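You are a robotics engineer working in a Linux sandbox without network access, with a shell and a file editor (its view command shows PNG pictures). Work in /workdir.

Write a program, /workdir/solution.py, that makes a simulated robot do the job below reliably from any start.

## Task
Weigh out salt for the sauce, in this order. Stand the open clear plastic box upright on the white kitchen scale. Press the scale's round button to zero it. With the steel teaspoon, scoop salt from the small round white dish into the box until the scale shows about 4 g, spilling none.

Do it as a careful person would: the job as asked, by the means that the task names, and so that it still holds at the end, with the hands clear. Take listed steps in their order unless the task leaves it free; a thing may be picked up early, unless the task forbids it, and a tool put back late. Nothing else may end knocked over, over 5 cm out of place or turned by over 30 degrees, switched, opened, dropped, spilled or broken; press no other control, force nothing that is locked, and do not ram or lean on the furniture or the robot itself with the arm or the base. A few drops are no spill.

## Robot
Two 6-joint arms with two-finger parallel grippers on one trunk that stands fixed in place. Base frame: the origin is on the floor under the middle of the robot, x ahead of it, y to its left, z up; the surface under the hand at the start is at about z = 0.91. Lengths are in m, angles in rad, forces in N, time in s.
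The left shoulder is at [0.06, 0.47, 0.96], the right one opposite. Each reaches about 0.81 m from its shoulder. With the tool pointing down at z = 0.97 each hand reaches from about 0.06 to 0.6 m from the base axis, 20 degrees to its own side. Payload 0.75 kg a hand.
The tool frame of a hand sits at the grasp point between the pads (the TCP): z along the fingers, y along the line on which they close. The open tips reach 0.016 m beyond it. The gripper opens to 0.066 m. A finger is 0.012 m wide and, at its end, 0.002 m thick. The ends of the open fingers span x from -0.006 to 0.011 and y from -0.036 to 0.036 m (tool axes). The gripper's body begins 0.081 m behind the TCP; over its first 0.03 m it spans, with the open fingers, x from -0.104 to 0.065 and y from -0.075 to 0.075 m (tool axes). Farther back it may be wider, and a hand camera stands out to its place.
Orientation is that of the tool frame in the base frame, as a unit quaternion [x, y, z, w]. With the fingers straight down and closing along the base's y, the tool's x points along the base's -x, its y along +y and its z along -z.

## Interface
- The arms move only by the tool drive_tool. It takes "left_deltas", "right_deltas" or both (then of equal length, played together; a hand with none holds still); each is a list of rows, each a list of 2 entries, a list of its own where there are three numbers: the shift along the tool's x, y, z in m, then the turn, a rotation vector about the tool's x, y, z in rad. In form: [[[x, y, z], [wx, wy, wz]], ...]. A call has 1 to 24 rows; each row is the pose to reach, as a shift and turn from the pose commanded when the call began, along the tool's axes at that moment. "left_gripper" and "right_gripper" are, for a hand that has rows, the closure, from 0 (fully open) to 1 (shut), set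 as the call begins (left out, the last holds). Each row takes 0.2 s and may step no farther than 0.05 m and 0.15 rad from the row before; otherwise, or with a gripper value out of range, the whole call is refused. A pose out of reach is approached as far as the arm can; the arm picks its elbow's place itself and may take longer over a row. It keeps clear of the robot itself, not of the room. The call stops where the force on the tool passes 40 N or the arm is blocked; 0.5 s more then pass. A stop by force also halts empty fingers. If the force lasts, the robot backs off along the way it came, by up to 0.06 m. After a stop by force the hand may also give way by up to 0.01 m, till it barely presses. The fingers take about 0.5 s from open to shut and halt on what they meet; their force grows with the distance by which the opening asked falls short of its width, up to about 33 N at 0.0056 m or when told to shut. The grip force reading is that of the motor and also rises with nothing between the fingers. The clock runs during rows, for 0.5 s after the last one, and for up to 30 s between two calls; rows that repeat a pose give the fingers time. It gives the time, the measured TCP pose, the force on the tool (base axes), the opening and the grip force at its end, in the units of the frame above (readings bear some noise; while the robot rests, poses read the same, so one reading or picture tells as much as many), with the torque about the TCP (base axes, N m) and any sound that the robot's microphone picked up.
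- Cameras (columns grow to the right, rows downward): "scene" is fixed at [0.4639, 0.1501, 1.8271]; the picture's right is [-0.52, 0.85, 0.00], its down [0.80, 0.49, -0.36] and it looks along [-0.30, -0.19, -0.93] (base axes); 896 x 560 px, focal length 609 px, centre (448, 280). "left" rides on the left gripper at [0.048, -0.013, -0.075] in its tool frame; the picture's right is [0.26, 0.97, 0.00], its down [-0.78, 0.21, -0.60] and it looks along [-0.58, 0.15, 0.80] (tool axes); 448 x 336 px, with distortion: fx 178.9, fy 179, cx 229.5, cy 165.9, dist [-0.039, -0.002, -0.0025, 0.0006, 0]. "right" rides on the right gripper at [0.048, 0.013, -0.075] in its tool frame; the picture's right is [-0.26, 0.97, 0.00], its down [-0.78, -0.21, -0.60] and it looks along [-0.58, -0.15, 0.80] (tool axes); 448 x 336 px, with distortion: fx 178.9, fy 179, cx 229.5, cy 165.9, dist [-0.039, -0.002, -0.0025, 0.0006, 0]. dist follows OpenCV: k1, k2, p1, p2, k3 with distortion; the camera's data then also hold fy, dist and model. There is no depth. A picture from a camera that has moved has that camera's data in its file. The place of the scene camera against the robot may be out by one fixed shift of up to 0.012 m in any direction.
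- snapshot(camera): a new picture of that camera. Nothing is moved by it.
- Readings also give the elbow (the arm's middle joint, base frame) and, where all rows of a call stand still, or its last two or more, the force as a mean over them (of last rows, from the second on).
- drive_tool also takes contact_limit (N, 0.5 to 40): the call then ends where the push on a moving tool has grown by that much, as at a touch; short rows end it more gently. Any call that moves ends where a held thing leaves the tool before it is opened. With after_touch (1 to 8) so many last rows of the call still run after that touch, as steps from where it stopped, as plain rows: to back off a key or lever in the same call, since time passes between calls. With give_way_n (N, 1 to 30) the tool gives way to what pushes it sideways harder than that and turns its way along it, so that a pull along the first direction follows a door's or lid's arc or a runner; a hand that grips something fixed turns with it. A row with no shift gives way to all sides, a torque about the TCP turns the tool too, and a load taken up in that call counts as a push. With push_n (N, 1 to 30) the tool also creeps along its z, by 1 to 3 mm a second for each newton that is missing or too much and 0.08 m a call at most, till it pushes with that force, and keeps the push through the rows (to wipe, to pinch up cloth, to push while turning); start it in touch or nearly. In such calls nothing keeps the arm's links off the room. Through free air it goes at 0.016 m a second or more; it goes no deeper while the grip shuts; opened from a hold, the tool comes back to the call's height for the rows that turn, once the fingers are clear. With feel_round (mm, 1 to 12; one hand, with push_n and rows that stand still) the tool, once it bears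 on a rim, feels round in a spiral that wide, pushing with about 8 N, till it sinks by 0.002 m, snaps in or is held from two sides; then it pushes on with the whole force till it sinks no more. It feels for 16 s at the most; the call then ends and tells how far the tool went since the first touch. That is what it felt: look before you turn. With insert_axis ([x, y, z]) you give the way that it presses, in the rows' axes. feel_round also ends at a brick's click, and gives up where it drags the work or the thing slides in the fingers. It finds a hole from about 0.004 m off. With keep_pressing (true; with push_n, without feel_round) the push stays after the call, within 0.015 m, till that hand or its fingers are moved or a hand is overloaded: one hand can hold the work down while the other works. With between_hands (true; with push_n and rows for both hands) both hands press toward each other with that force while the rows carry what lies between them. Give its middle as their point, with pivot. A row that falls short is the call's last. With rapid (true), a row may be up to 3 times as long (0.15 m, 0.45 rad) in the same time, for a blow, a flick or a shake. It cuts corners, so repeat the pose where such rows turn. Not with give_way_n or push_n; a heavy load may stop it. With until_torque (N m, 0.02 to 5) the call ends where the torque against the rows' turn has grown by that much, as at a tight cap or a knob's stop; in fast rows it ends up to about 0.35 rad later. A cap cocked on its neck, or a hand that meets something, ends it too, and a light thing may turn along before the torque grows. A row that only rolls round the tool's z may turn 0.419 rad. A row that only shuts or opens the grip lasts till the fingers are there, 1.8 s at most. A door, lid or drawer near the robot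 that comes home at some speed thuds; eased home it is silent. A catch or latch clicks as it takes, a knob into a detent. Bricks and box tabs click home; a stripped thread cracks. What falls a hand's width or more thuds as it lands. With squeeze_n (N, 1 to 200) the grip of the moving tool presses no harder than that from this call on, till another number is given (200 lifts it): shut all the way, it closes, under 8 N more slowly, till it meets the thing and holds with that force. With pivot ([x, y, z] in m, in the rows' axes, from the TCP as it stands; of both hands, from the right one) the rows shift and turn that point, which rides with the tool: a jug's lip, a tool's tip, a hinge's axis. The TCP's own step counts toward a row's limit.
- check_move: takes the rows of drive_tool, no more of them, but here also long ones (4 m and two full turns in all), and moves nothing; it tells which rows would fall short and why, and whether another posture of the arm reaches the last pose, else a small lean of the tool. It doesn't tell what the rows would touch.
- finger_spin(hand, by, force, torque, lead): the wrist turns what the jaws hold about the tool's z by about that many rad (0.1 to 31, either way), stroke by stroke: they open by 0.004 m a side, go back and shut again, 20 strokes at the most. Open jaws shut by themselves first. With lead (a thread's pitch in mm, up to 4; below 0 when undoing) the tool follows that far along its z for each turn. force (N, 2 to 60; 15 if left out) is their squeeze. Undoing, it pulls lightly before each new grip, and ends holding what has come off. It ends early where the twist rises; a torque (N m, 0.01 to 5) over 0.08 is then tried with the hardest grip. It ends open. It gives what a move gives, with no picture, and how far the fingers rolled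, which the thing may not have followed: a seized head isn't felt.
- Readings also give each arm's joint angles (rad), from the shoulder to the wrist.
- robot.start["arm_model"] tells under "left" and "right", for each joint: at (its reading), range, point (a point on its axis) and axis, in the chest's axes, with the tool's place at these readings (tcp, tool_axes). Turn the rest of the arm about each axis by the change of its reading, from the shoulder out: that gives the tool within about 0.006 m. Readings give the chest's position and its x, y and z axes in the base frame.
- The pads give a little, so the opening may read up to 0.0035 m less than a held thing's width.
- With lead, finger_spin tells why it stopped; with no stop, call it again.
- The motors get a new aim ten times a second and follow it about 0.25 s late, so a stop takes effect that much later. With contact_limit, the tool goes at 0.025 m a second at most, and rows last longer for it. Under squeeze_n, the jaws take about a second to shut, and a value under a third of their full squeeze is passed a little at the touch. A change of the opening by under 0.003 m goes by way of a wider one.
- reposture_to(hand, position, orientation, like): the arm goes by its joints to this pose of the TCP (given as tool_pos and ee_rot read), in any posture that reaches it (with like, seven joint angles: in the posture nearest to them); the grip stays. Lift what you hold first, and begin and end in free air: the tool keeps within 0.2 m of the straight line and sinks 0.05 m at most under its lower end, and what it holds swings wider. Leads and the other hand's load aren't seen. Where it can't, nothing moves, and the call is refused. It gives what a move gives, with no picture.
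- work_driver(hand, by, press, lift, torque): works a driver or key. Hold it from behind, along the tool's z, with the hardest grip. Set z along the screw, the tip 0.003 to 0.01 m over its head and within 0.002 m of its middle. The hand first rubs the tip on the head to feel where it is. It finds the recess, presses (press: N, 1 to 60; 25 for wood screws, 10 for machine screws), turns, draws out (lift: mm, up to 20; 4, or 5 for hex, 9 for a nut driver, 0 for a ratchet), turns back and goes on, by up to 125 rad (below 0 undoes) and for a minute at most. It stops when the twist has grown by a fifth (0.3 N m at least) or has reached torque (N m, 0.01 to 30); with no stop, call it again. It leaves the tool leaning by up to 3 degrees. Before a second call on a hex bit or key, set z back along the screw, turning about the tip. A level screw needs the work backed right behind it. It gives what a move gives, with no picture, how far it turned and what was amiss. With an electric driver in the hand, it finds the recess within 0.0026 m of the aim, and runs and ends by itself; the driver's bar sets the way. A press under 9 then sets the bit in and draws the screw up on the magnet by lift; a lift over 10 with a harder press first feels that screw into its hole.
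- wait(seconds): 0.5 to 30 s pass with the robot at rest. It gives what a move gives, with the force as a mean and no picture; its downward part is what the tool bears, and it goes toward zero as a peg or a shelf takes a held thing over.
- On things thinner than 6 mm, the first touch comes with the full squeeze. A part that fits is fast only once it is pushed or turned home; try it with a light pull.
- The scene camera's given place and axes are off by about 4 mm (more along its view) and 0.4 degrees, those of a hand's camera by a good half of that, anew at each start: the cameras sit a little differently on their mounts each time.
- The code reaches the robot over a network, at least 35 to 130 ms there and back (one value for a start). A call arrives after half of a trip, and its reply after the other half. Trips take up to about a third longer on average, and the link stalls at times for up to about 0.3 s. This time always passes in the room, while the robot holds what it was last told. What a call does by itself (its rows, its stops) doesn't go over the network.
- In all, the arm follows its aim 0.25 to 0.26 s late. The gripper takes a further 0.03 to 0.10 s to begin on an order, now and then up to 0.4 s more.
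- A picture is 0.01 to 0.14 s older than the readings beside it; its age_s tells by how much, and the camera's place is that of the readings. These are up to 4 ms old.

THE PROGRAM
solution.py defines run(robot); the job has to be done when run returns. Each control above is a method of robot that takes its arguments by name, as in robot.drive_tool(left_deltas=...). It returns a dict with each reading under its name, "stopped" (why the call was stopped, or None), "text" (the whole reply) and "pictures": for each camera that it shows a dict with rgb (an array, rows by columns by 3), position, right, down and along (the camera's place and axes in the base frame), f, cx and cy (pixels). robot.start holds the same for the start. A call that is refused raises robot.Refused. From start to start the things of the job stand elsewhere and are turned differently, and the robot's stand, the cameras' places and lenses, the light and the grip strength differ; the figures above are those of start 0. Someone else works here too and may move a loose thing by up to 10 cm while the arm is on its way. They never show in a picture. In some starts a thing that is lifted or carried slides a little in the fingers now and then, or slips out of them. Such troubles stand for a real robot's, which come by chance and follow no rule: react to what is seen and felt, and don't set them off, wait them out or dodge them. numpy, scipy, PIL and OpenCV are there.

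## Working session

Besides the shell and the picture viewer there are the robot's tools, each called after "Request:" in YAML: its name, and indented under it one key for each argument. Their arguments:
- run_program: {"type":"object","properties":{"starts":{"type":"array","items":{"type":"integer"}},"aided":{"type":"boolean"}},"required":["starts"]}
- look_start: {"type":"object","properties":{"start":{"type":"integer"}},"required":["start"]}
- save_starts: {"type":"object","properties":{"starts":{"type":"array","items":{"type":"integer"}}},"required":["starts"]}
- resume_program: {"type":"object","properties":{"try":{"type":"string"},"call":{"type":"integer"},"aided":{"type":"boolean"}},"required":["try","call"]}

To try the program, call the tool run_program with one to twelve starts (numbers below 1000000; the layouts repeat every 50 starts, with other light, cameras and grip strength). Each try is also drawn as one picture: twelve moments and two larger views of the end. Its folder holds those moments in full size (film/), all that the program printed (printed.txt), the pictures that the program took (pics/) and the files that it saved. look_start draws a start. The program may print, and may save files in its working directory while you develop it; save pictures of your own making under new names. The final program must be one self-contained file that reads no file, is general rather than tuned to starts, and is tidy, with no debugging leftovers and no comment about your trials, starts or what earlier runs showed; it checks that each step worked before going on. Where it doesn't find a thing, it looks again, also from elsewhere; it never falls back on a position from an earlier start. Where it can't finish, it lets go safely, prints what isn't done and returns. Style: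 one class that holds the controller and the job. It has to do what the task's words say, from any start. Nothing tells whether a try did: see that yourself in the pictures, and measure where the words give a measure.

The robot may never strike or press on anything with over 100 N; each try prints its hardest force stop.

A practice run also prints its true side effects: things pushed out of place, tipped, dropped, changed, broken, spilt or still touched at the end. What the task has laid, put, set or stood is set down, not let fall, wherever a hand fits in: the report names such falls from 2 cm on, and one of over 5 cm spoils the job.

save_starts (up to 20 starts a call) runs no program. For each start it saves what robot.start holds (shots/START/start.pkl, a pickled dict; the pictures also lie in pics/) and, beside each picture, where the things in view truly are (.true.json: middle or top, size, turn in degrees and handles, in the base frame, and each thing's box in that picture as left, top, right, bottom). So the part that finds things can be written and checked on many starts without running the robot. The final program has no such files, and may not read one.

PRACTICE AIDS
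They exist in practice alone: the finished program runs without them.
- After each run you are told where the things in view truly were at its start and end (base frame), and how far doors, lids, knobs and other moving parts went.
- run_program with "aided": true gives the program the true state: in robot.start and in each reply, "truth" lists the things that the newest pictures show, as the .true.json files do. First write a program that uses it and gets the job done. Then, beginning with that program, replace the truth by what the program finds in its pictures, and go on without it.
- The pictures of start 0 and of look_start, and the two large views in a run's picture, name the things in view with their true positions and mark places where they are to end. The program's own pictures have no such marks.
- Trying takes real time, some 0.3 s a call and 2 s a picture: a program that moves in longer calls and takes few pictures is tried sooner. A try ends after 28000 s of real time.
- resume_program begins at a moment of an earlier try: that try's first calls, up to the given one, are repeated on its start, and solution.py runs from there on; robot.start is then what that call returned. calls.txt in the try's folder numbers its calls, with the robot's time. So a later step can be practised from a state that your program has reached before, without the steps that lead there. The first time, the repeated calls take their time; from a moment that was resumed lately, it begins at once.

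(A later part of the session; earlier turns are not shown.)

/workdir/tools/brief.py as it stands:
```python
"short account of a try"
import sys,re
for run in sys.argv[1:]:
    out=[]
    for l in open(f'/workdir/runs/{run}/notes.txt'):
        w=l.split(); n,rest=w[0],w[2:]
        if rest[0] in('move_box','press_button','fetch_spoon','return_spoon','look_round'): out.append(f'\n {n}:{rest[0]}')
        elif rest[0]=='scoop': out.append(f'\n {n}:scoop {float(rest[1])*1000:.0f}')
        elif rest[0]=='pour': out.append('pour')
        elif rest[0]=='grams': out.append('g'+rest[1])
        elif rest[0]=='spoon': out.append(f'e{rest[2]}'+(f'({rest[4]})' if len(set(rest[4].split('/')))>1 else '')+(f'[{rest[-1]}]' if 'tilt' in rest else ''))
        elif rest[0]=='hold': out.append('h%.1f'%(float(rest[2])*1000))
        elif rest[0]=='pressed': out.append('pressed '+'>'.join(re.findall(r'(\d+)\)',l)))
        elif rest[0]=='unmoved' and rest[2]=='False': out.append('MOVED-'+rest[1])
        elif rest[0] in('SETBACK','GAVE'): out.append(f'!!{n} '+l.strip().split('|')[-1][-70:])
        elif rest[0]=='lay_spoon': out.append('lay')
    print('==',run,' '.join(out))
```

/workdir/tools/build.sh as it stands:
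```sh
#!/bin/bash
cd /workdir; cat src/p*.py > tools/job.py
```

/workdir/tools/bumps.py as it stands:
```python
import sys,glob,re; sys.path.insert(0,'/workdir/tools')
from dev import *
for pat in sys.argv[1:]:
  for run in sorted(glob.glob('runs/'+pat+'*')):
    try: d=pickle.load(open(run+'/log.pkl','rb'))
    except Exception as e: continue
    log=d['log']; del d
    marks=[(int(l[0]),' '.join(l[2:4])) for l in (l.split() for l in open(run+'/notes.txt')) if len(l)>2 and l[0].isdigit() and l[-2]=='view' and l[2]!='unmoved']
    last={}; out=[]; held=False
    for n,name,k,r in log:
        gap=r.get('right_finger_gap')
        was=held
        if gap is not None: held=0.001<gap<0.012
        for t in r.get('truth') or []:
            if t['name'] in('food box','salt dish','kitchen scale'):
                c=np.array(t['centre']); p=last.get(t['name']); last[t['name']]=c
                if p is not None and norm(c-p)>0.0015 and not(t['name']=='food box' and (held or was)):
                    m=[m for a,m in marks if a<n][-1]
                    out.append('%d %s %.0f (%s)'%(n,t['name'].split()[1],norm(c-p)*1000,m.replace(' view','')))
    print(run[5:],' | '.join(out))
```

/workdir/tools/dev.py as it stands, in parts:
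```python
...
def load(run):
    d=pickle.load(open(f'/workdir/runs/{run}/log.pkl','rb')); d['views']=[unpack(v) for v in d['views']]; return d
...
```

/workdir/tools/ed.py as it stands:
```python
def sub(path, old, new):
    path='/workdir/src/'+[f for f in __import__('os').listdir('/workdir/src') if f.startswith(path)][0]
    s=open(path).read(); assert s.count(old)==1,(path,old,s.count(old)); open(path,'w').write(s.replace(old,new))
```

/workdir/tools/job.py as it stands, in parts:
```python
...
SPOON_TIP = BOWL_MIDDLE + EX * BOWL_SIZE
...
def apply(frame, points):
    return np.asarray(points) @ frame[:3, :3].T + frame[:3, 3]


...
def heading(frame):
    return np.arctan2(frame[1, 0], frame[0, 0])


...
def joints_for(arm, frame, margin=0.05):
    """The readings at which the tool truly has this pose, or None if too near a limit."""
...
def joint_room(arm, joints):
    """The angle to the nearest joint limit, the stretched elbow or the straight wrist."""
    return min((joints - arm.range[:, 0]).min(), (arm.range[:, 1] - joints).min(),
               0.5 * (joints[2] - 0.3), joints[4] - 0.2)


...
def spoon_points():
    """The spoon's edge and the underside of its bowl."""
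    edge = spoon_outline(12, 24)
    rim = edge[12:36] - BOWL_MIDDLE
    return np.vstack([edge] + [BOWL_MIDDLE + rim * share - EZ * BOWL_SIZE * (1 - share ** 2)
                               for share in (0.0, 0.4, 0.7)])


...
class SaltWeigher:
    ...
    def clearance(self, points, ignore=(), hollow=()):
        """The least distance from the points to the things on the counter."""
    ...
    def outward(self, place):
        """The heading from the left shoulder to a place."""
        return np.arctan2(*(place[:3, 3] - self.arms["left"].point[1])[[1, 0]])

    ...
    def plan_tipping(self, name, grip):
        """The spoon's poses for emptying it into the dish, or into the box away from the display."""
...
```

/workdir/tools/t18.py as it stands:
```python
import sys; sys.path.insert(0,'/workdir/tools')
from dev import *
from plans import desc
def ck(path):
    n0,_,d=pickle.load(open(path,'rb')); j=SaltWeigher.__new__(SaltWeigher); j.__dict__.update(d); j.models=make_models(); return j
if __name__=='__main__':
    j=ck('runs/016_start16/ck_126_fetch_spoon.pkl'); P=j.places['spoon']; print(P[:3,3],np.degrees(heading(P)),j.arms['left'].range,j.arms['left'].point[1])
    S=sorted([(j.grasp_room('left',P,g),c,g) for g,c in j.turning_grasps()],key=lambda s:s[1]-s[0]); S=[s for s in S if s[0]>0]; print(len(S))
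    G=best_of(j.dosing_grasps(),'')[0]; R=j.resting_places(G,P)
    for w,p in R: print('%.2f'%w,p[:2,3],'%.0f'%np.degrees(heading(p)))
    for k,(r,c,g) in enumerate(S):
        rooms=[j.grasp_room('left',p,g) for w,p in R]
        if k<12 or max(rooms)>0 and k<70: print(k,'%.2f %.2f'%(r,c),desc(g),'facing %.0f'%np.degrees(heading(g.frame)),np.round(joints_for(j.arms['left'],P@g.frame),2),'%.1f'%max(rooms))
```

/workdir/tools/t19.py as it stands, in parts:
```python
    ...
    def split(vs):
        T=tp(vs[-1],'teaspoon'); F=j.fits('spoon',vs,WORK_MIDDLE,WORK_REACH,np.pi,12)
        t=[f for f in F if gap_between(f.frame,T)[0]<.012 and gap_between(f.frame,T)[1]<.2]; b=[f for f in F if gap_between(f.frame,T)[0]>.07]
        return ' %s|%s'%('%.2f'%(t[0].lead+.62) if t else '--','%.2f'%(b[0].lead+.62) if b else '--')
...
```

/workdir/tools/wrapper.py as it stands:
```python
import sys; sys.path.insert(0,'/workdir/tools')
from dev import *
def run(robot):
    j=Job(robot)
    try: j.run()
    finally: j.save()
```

```bash
cd /workdir; cat > tmp/z.py <<'E'
import sys; sys.path.insert(0,'/workdir/tools')
from dev import *
d=load('024_start331'); V=d['views']
idx=[i for i,v in enumerate(V) if v.n in (146,148,226,228)]
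ims=[cv2.resize((255*(V[i].rgb[100:260,210:448]/255)**1.0).astype(np.uint8),None,fx=3.5,fy=3.5,interpolation=cv2.INTER_CUBIC) for i in idx]
im=np.vstack([np.hstack(ims[:2]),np.hstack(ims[2:])]); cv2.imwrite('tmp/a.png',im[...,::-1])
for n,name,k,r in d['log']:
    if n in (141,142,143,145,147,149,223,225,227,229): print(n,name,r.get('left_ft_force'),r.get('left_tool_pos'),r.get('sound'),r.get('stopped'))
for i in idx: print(V[i].n,[(k,t['centre'],t.get('yaw'),t.get('tilt')) for k,t in V[i].truth.items() if k in('teaspoon','food box')])
E
python3 tmp/z.py
```

```text
141 drive_tool [-6.2, 8.0, -6.6] [0.4179, 0.0089, 1.0275] None None
142 drive_tool [-1.5, 1.4, -1.7] [0.4232, 0.0063, 1.0232] None None
143 drive_tool [4.3, -4.5, 3.4] [0.4283, 0.0022, 1.0216] None None
145 drive_tool [17.0, -14.6, 5.9] [0.4288, 0.0013, 1.017] None None
147 drive_tool [24.8, -20.9, 8.3] [0.4293, 0.0027, 1.013] None None
149 drive_tool [4.6, -5.9, 1.5] [0.4175, 0.0111, 1.0429] None None
223 drive_tool [-20.1, 18.1, -7.8] [0.4262, 0.0014, 1.0278] None None
225 drive_tool [11.4, -9.9, 7.0] [0.4278, 0.0013, 1.023] None None
227 drive_tool [17.4, -14.6, 5.2] [0.4292, 0.0018, 1.0134] None None
229 drive_tool [1.8, -3.0, -1.8] [0.4151, 0.0109, 1.0413] None None
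146 [('food box', [0.467, -0.08, 0.958], 90.0, 0), ('teaspoon', [0.436, -0.023, 0.991], -62.0, 42)]
148 [('food box', [0.467, -0.079, 0.958], 90.0, 0), ('teaspoon', [0.435, -0.023, 0.988], -62.0, 46)]
226 [('food box', [0.467, -0.079, 0.958], 90.0, 0), ('teaspoon', [0.435, -0.023, 0.997], -62.0, 41)]
228 [('food box', [0.467, -0.079, 0.958], 90.0, 0), ('teaspoon', [0.435, -0.023, 0.988], -62.0, 45)]
```

View /workdir/tmp/a.png

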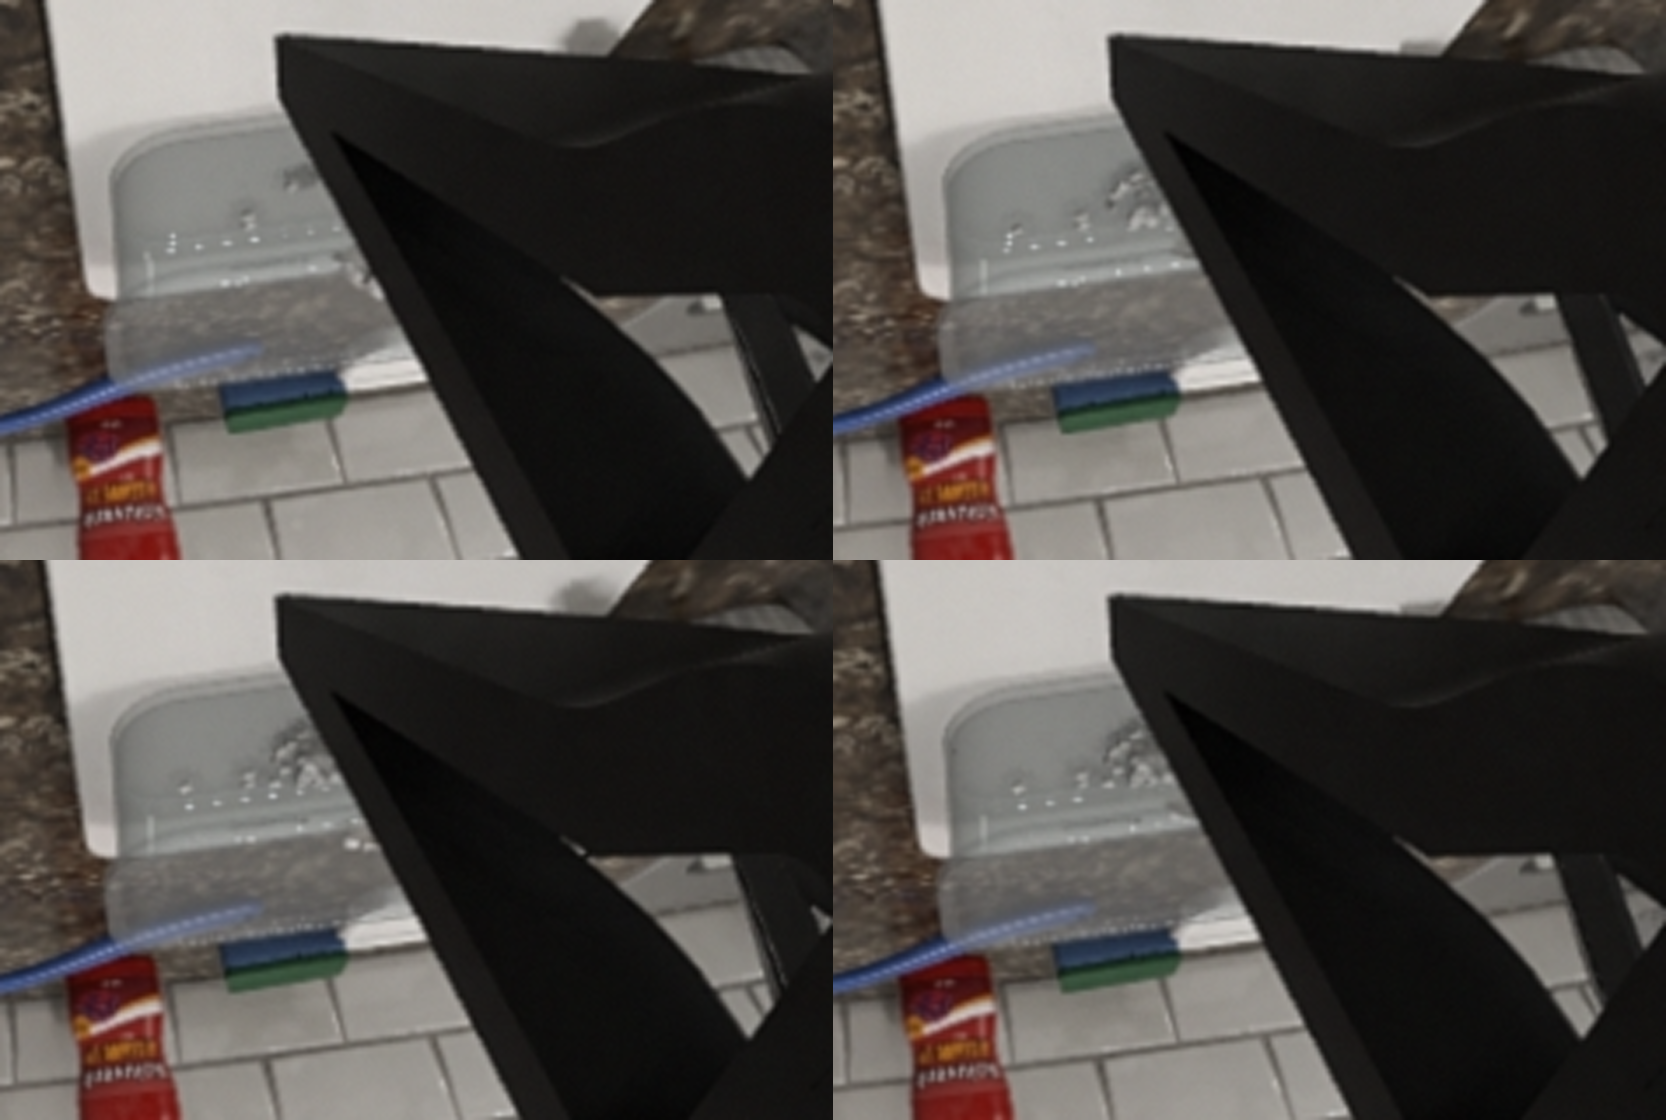

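```bash
cd /workdir; cat > tmp/z2.py <<'E'
import sys,os; sys.path.insert(0,'/workdir/tools')
from dev import *
for run in sorted(r for r in os.listdir('runs') if r[:3] in sys.argv[1:]):
    if not os.path.exists(f'runs/{run}/log.pkl'): continue
    d=pickle.load(open(f'runs/{run}/log.pkl','rb')); V=d['views']
    out=[];cur=[];last=-9
    for v in V:
        if v.tag=='pour' and v.camera=='right' and 'teaspoon' in v.truth:
            z=v.truth['teaspoon']['centre'][2]
            if z>1.015:
                if cur: out.append(cur)
                cur=[]
            else: cur.append(int(round((z-0.99)*1000)))
    if cur: out.append(cur)
    L={n:r for n,_,_,r in d['log']}
    e=[L[v.n-1]['left_joint angles'][3] for v in V if v.tag=='pour' and v.camera=='right' and 'left_joint angles' in L[v.n-1]]
    print(run,'elbow %.2f'%min(e),' | '.join(' '.join(map(str,c)) for c in out))
E
python3 tmp/z2.py 023 024
```

```text
023_start111 elbow 0.91 14 14 12 11 10 10 12 18 18 18 | 11 16 12 8 11 12 13 13 15 17 | 12 12 10 10 13 15
023_start172 elbow 0.92 13 13 15 14 15 14 16 15 14 15 | 12 12 14 14 12 15 13 15 14 15 | 12 12 13 14 15 13 13 13 14 15 | 12 13 14 15 14 15 16 15 14 15
023_start250 elbow 0.93 12 12 11 10 11 12 14 16 15 16 | 13 12 9 10 13 14 11 15 17 16 | 13 11 13 13 10 12 16 15 15 16 | 12 12 11
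023_start251 elbow 0.92 10 12 14 11 14 9 11 10 13 12 | 12 9 11 13 11 12 11 11 10 11 | 10
023_start256 elbow 0.93 11 10 10 9 8 11 14 15 15 14 | 11 9 13 12 9 12 12 11 11 12
023_start259 elbow 0.84 12 12 13 11 13 11 13 14 13 15 | 11 10 10 14 13 12 13 14 13
023_start264 elbow 0.86 11 11 9 7 10 12 14 15 14 16 | 12 14 8 10 12 11 14 14 13 14 | 12 10 8 11 13 14 13 15 13 14 | 9 9 8 10 11 14
023_start267 elbow 0.81 22 14 13 19 19 20 18 22 21 20 | 21 17 16 15 19 19 20 17 18 20 | 19 19 17 17 17 18 18 21 21
023_start268 elbow 0.68 9 16 11 4 7 9 12 8 13 13 | 10 7 12 12 11 11 7 14 11 16 | 11 6 10 10 11 10 12 13
023_start280 elbow 0.82 9 7 9 9 13 11 14 11 9 6 | 9 9 8 10 12 11 9 9 12
023_start282 elbow 0.82 15 13 12 12 14 14 13 12 12 13 | 12 13 11 11 14 14 13 10 12 12 | 12 10 15 15 12 13 12 10 10 12 | 15 12 12 14 13 12 13 11 9 14 | 11 10 12 13 13 14 11 9 8 13 | 12
023_start284 elbow 0.88 13 14 10 9 7 10 10 14 14 14 | 13 13 12 17 14 15 15 15 12 11 | 13
024_start303 elbow 0.60 13 9 6 7 8 11 12 11 13 12 | 11 12 7 8 11 11 10 11
024_start308 elbow 0.82 14 9 10 13 17 11 13 13 12 18 | 12 12 10 7 12 12 13 13 15 15 | 11 10 11 13 11 11 14 13 14 14 | 10 12 8 10 10 12 11
024_start310 elbow 0.82 13 9 9 8 11 12 14 14 14 16 | 12 13 8 9 13 13 13 12 15 15 | 13 12 10 9 10 13 12 13 14 14 | 11 6 9 11 13 13
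024_start312 elbow 0.88 13 12 13 12 10 11 12 17 15 13 | 15 12 12 11 12 11 19 15 13 18
024_start316 elbow 0.88 14 13 15 12 11 14 13 14 17 14 | 14 13 13 14 12 15 16 16 16 13 | 15 13 13 16 16 14 15 16 15 12 | 13 14 14 15 15 17 | 14 13 13 15 16 15 13 12 15 15
024_start319 elbow 0.88 14 8 9 10 13 13 15 16 15 14 | 13 11 12 12 15 16 11 13 13
024_start320 elbow 0.93 11 12 12 13 13 10 14 13 13 11
024_start323 elbow 0.85 15 14 13 9 9 10 14 14 15 17 | 13 13 12 10 12 13 13 15 14 15 | 13 12 10 11 12 14 13 13 15 15 | 12 10 8 12 14 14 14 15 15
024_start325 elbow 0.80 11 9 11 12 15 9 11 10 15 14 | 11 7 9 11 15 12 12 11 13
024_start326 elbow 0.72 16 15 14 14 15 17 20 18 19 21 | 19 14 14 15 17 16 19 | 11 6 8 7
024_start328 elbow 0.88 7 11 13 11 12 13 13 10 11 10 | 11 8 8 10 12 8 10 8 12 12 | 10 11 11 12 9 8 8 7 7 12 | 14 6 10 8 11 11 10 10 10
024_start331 elbow 0.55 6 1 -2 | 9 4 7 1 2 3 9 6 7 9 | 12 7 -2 | 8 6 2 2 4 6 8 6 7
```

```bash
cd /workdir; cp -r src tmp/src_024; cp tools/job.py tmp/job_024.py; cat > tmp/pl.py <<'E'
import sys,os,glob; sys.path.insert(0,'/workdir/tools')
from t18 import *
for run in sorted(r for r in os.listdir('runs') if r[:3] in ('023','024')):
    f=sorted(glob.glob(f'runs/{run}/ck_*_add_salt.pkl'),key=lambda s:int(s.split('ck_')[1].split('_')[0]))[-1]
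    j=ck(f); g=j.spoon_grip; o=run
    for name in ('box','dish'):
        P=j.plan_tipping(name,g); pts=spoon_points()
        st=min(j.clearance(apply(p,pts),['spoon'],[name]) for p in P)
        jr=min(joint_room(j.arms['left'],joints_for(j.arms['left'],p@g,-1)) for p in P)
        tip=apply(P[-1],SPOON_TIP)-j.places[name][:3,3]
        o+='  %s low %.0f x %.0f pitch %.0f aside %.2f steel %.1f jr %.2f'%(name,tip[2]*1e3,norm(tip[:2])*1e3,np.degrees(np.arcsin(-P[-1][2,0])),j.outward(j.places[name])-heading(P[-1]),st*1e3,jr)
    print(o)
E
python3 tmp/pl.py > tmp/pl_old.txt; python3 - <<'E'
import sys; sys.path.insert(0,'/workdir/tools')
from ed import sub
import glob
for f in glob.glob('/workdir/src/p*'):
    if 'def plan_tipping' in open(f).read(): print(f); key=f.split('/')[-1][:2]
sub(key,'''            if room > 0:
                steel = np.vstack([apply(spoon, points) for spoon in poses])
                room = min(room, self.clearance(steel, ["spoon"], [name]) / 0.012 - 0.25)
            if room > 0:
                worth = min(room, 0.7) + 0.01 * pitch + 3 * x - 8 * low - 0.1 * abs(aside - 0.4)
                plans.append((worth, poses))
''','''            steel = np.vstack([apply(spoon, points) for spoon in poses])
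            leeway = self.clearance(steel, ["spoon"], [name]) / 0.012 - 0.25 if room > 0 else 0
            if leeway > 0:
                worth = 0.01 * pitch + 3 * x - 8 * low - 0.1 * abs(aside - 0.4)
                plans.append((worth + min(room, 0.7) + min(leeway, 0.7), poses))
''')
E
tools/build.sh; python3 tmp/pl.py > tmp/pl_new.txt; cat tmp/pl_old.txt; echo; diff tmp/pl_old.txt tmp/pl_new.txt
```

```text
/workdir/src/p6_plan.py
023_start111  box low 40 x 0 pitch 32 aside 0.15 steel 12.1 jr 0.32  dish low 44 x 12 pitch 32 aside 0.45 steel 12.5 jr 0.50
023_start172  box low 40 x 0 pitch 32 aside 0.45 steel 14.7 jr 0.35  dish low 44 x 12 pitch 32 aside 0.45 steel 12.5 jr 0.54
023_start250  box low 40 x 0 pitch 32 aside 0.15 steel 12.0 jr 0.34  dish low 44 x 12 pitch 32 aside 0.45 steel 12.5 jr 0.54
023_start251  box low 40 x 0 pitch 32 aside 0.30 steel 14.7 jr 0.35  dish low 44 x 12 pitch 32 aside 0.45 steel 12.5 jr 0.63
023_start256  box low 40 x 0 pitch 32 aside 0.30 steel 14.7 jr 0.31  dish low 44 x 12 pitch 32 aside 0.45 steel 12.5 jr 0.55
023_start259  box low 46 x 0 pitch 25 aside 0.30 steel 12.9 jr 0.27  dish low 44 x 12 pitch 32 aside 0.45 steel 12.5 jr 0.31
023_start264  box low 40 x 0 pitch 32 aside 0.15 steel 12.5 jr 0.28  dish low 44 x 12 pitch 32 aside 0.45 steel 12.5 jr 0.49
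023_start267  box low 54 x 0 pitch 25 aside 0.15 steel 13.4 jr 0.27  dish low 44 x 12 pitch 32 aside 0.45 steel 12.5 jr 0.27
023_start268  box low 46 x 0 pitch 25 aside 0.15 steel 9.8 jr 0.20  dish low 44 x 12 pitch 32 aside 0.45 steel 12.5 jr 0.35
023_start280  box low 40 x 0 pitch 32 aside 0.45 steel 14.7 jr 0.26  dish low 44 x 12 pitch 32 aside 0.45 steel 12.5 jr 0.63
023_start282  box low 40 x 0 pitch 32 aside 0.30 steel 14.7 jr 0.26  dish low 44 x 12 pitch 32 aside 0.45 steel 12.5 jr 0.55
023_start284  box low 40 x 0 pitch 32 aside 0.30 steel 14.7 jr 0.29  dish low 44 x 12 pitch 32 aside 0.45 steel 12.5 jr 0.55
024_start303  box low 46 x 0 pitch 25 aside 0.15 steel 9.8 jr 0.17  dish low 44 x 12 pitch 32 aside 0.45 steel 12.5 jr 0.28
024_start308  box low 40 x 0 pitch 32 aside 0.15 steel 11.3 jr 0.26  dish low 44 x 12 pitch 32 aside 0.45 steel 12.5 jr 0.61
024_start310  box low 40 x 0 pitch 32 aside 0.15 steel 11.4 jr 0.27  dish low 44 x 12 pitch 32 aside 0.45 steel 12.5 jr 0.46
024_start312  box low 40 x 0 pitch 32 aside 0.15 steel 12.9 jr 0.30  dish low 44 x 12 pitch 32 aside 0.45 steel 12.5 jr 0.43
024_start316  box low 40 x 0 pitch 32 aside 0.45 steel 14.7 jr 0.29  dish low 44 x 12 pitch 32 aside 0.45 steel 12.5 jr 0.50
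024_start319  box low 40 x 0 pitch 32 aside 0.15 steel 11.9 jr 0.29  dish low 44 x 12 pitch 32 aside 0.45 steel 12.5 jr 0.41
024_start320  box low 40 x 0 pitch 32 aside 0.30 steel 14.3 jr 0.32  dish low 44 x 12 pitch 32 aside 0.45 steel 12.5 jr 0.38
024_start323  box low 40 x 0 pitch 32 aside 0.15 steel 12.1 jr 0.28  dish low 44 x 12 pitch 32 aside 0.45 steel 12.5 jr 0.49
024_start325  box low 54 x 0 pitch 18 aside 0.15 steel 10.5 jr 0.25  dish low 44 x 12 pitch 32 aside 0.45 steel 12.5 jr 0.43
024_start326  box low 40 x 0 pitch 32 aside 0.15 steel 10.2 jr 0.22  dish low 44 x 12 pitch 32 aside 0.45 steel 12.5 jr 0.44
024_start328  box low 46 x 0 pitch 25 aside 0.15 steel 12.9 jr 0.29  dish low 44 x 12 pitch 32 aside 0.45 steel 12.5 jr 0.55
024_start331  box low 40 x 0 pitch 25 aside 0.15 steel 7.4 jr 0.16  dish low 44 x 12 pitch 32 aside 0.45 steel 12.5 jr 0.29

13c13
< 024_start303  box low 46 x 0 pitch 25 aside 0.15 steel 9.8 jr 0.17  dish low 44 x 12 pitch 32 aside 0.45 steel 12.5 jr 0.28
---
> 024_start303  box low 54 x 0 pitch 18 aside 0.30 steel 12.6 jr 0.20  dish low 44 x 12 pitch 32 aside 0.45 steel 12.5 jr 0.28
22c22
< 024_start326  box low 40 x 0 pitch 32 aside 0.15 steel 10.2 jr 0.22  dish low 44 x 12 pitch 32 aside 0.45 steel 12.5 jr 0.44
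---
> 024_start326  box low 54 x 0 pitch 25 aside 0.15 steel 12.3 jr 0.34  dish low 44 x 12 pitch 32 aside 0.45 steel 12.5 jr 0.44
24c24
< 024_start331  box low 40 x 0 pitch 25 aside 0.15 steel 7.4 jr 0.16  dish low 44 x 12 pitch 32 aside 0.45 steel 12.5 jr 0.29
---
> 024_start331  box low 46 x 0 pitch 25 aside 0.15 steel 12.0 jr 0.14  dish low 44 x 12 pitch 32 aside 0.45 steel 12.5 jr 0.29
```

```bash
cd /workdir; cp tools/wrapper.py solution.py
```

```text
(no output)
```

Request:
run_program:
  starts: [331,303,326]
  aided: true

```text
start 331: the program ran to its end; ended at 417 s after 213 calls; force stops 0; side effects: none; picture: runs/025_start331/film.png
truly, at the start (base frame, m): food box middle [0.332, -0.284, 0.94], turned 64.0 degrees; kitchen scale pan top [0.468, -0.08, 0.928], turned -90.0 degrees; kitchen scale tare button middle [0.364, -0.135, 0.929], slid to -0.0 (shut 0.0, open 0.002); teaspoon middle [0.3, 0.19, 0.917], turned -95.0 degrees; salt dish middle [0.493, 0.086, 0.933], turned 97.0 degrees; kitchen scale middle [0.45, -0.08, 0.919], turned -90.0 degrees; top sink unit drawer middle [0.525, -0.13, 0.788], slid to 0.0 (shut 0.0, open 0.475); dish brush middle [0.698, -0.18, 0.93], turned -85.0 degrees
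truly, at the end (base frame, m): food box middle [0.468, -0.078, 0.958], turned 90.0 degrees; kitchen scale pan top [0.468, -0.08, 0.928], turned -90.0 degrees; kitchen scale tare button middle [0.364, -0.135, 0.929], slid to -0.0 (shut 0.0, open 0.002); teaspoon middle [0.3, 0.191, 0.917], turned -95.0 degrees; salt dish middle [0.493, 0.086, 0.933], turned 97.0 degrees
truly, parts that move: kitchen scale tare button slides from 0 (shut) to 2 (open) mm: -0 at the start, -0 to 1.5 on the way, -0 at the end; top sink unit drawer slides from 0 (shut) to 475 (open) mm: 0 at the start, 0 to 0 on the way, 0 at the end; tap spout turns from 0 (shut) to 60 (open) degrees: 0 at the start, 0 to 0 on the way, 0 at the end; second sink unit drawer slides from 0 (shut) to 475 (open) mm: 0 at the start, 0 to 0 on the way, 0 at the end; tap lever turns from 0 (shut) to 40 (open) degrees: 0 at the start, 0 to 0 on the way, 0 at the end
Trying again: the box was moved
The scale shows 4 g.

start 303: the program ran to its end; ended at 551 s after 299 calls; force stops 0; side effects: none; picture: runs/025_start303/film.png
truly, at the start (base frame, m): food box middle [0.57, -0.244, 0.94], turned 130.0 degrees; kitchen scale pan top [0.518, -0.03, 0.928], turned -90.0 degrees; kitchen scale tare button middle [0.414, -0.085, 0.929], slid to -0.0 (shut 0.0, open 0.002); teaspoon middle [0.619, 0.24, 0.917], turned 76.0 degrees; salt dish middle [0.52, 0.12, 0.933], turned 80.0 degrees; kitchen scale middle [0.5, -0.03, 0.919], turned -90.0 degrees
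truly, at the end (base frame, m): food box middle [0.517, -0.031, 0.958], turned 91.0 degrees; kitchen scale pan top [0.518, -0.03, 0.928], turned -90.0 degrees; kitchen scale tare button middle [0.414, -0.085, 0.929], slid to -0.0 (shut 0.0, open 0.002); teaspoon middle [0.617, 0.238, 0.917], turned 79.0 degrees; salt dish middle [0.521, 0.118, 0.933], turned 80.0 degrees
truly, parts that move: kitchen scale tare button slides from 0 (shut) to 2 (open) mm: -0 at the start, -0 to 1.8 on the way, -0 at the end; top sink unit drawer slides from 0 (shut) to 475 (open) mm: 0 at the start, 0 to 0 on the way, 0 at the end; tap lever turns from 0 (shut) to 40 (open) degrees: 0 at the start, 0 to 0 on the way, 0 at the end
The scale shows 4 g.

start 326: the program ran to its end; ended at 453 s after 246 calls; force stops 0; side effects: none; picture: runs/025_start326/film.png
truly, at the start (base frame, m): food box middle [0.501, -0.243, 0.94], turned -160.0 degrees; kitchen scale pan top [0.468, 0.02, 0.928], turned -90.0 degrees; kitchen scale tare button middle [0.364, -0.035, 0.929], slid to -0.0 (shut 0.0, open 0.002); teaspoon middle [0.495, 0.298, 0.917], turned 37.0 degrees; salt dish middle [0.319, 0.197, 0.933], turned -81.0 degrees; kitchen scale middle [0.45, 0.02, 0.919], turned -90.0 degrees; top sink unit drawer middle [0.525, -0.03, 0.788], slid to 0.0 (shut 0.0, open 0.475)
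truly, at the end (base frame, m): food box middle [0.468, 0.021, 0.958], turned -89.0 degrees; kitchen scale pan top [0.468, 0.02, 0.928], turned -90.0 degrees; kitchen scale tare button middle [0.364, -0.035, 0.929], slid to -0.0 (shut 0.0, open 0.002); teaspoon middle [0.481, 0.286, 0.917], turned 37.0 degrees; salt dish middle [0.319, 0.197, 0.933], turned -81.0 degrees
truly, parts that move: kitchen scale tare button slides from 0 (shut) to 2 (open) mm: -0 at the start, -0 to 1.7 on the way, -0 at the end; top sink unit drawer slides from 0 (shut) to 475 (open) mm: 0 at the start, 0 to 0 on the way, 0 at the end; tap lever turns from 0 (shut) to 40 (open) degrees: 0 at the start, 0 to 0 on the way, 0 at the end; second sink unit drawer slides from 0 (shut) to 475 (open) mm: 0 at the start, 0 to 0 on the way, 0 at the end
The scale shows 4 g.
```

```bash
cd /workdir; python3 tmp/z2.py 025; python3 tools/brief.py $(ls runs | grep ^025) | cut -c1-220; python3 tools/bumps.py 025; cp tools/job.py solution.py; md5sum solution.py
```

```text
025_start303 elbow 0.78 19 19 19 17 16 16 19 18 21 20 | 20 20 18 17 17 18 18 19 18
025_start326 elbow 0.86 9 6 9 12 12 13 13 7 7 3 | 7 8 9 10 10 10 10 9 6
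025_start331 elbow 0.59 12 14 11 13 11 10 13 13 8
== 025_start303 
 33:move_box h2.8 h2.8 h2.8 g80 
 75:press_button g0 g0 g0 
 97:fetch_spoon pressed 0>0 h6.2 h6.2 lay h6.2 
 128:fetch_spoon pressed 0>5 h6.9 h6.9 g0 g0 
 159:scoop 15 e2.1[15/16] e2.7[28/29] e-1.5(6.5/6.9)[6/1] e-2.1(6.5/6.9)[7/1] pour g0 e-0.9(6.5/6.9)[6/2] g0 g0 g0 g0 g0 g0 g0 g2 g2 g3 g3 g3 
 204:scoop 12 e-1.2(6.5/6.9)[9/14] e-0.6(6.5/6.9)[22/28] e-2.4(6.5/6.9)[8/2] e-2.7(6.5/6.9)[7/1] pour g3 e-1.2(6.5/6.9)[6/2] g3 g3 g3 g3 g3 g3 g3 g3 g4 g4 g4 
 252:return_spoon lay h6.5 pressed 5>0 h6.0 h6.0 lay h6.0 
 287:return_spoon g4 g4
== 025_start326 
 33:move_box h2.8 h2.7 h2.7 g80 
 73:press_button g0 g0 g0 
 95:fetch_spoon pressed 0>0 h6.9 h6.9 g0 g0 
 124:scoop 15 e0.8[16/15] e0.8[29/28] e-1.0[4/2] e-1.3[3/1] pour g0 e-0.7(6.6/6.9)[5/5] g0 g0 g0 g0 g0 g2 g2 g2 g3 g3 g3 g3 
 170:scoop 12 e-1.3(6.6/6.9)[14/14] e-1.0(6.6/6.9)[27/27] e-1.0(6.6/6.9)[2/1] e-1.3(6.6/6.9)[3/1] pour g3 e-1.6(6.3/6.9)[4/4] g3 g3 g3 g3 g3 g3 g3 g3 g4 g4 g4 
 220:return_spoon lay h5.4 g4 g4
== 025_start331 
 33:move_box MOVED-box !!49  RuntimeError: the box was moved 
 49:move_box h2.7 h2.8 h2.8 g80 
 93:press_button g0 g0 g0 
 116:fetch_spoon pressed 0>0 h6.7 h6.7 g0 g0 
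 140:scoop 15 e0.8(6.6/6.7)[15/15] e1.1(6.6/6.7)[28/28] e-3.7(6.6/6.7)[5/4] e-4.0(6.6/6.7)[2/0] pour g0 e-3.7(6.6/6.7)[2/1] g0 g0 g0 g0 g0 g3 g3 g3 g4 g4 g4 
 191:return_spoon lay h6.6 g4 g4
025_start303 213 dish 2 (scoop 0.012)
025_start326 
025_start331 44 box 68 (take right)
41906a6fdd59c98dfa9d4bdaa65f47b1  solution.py
```

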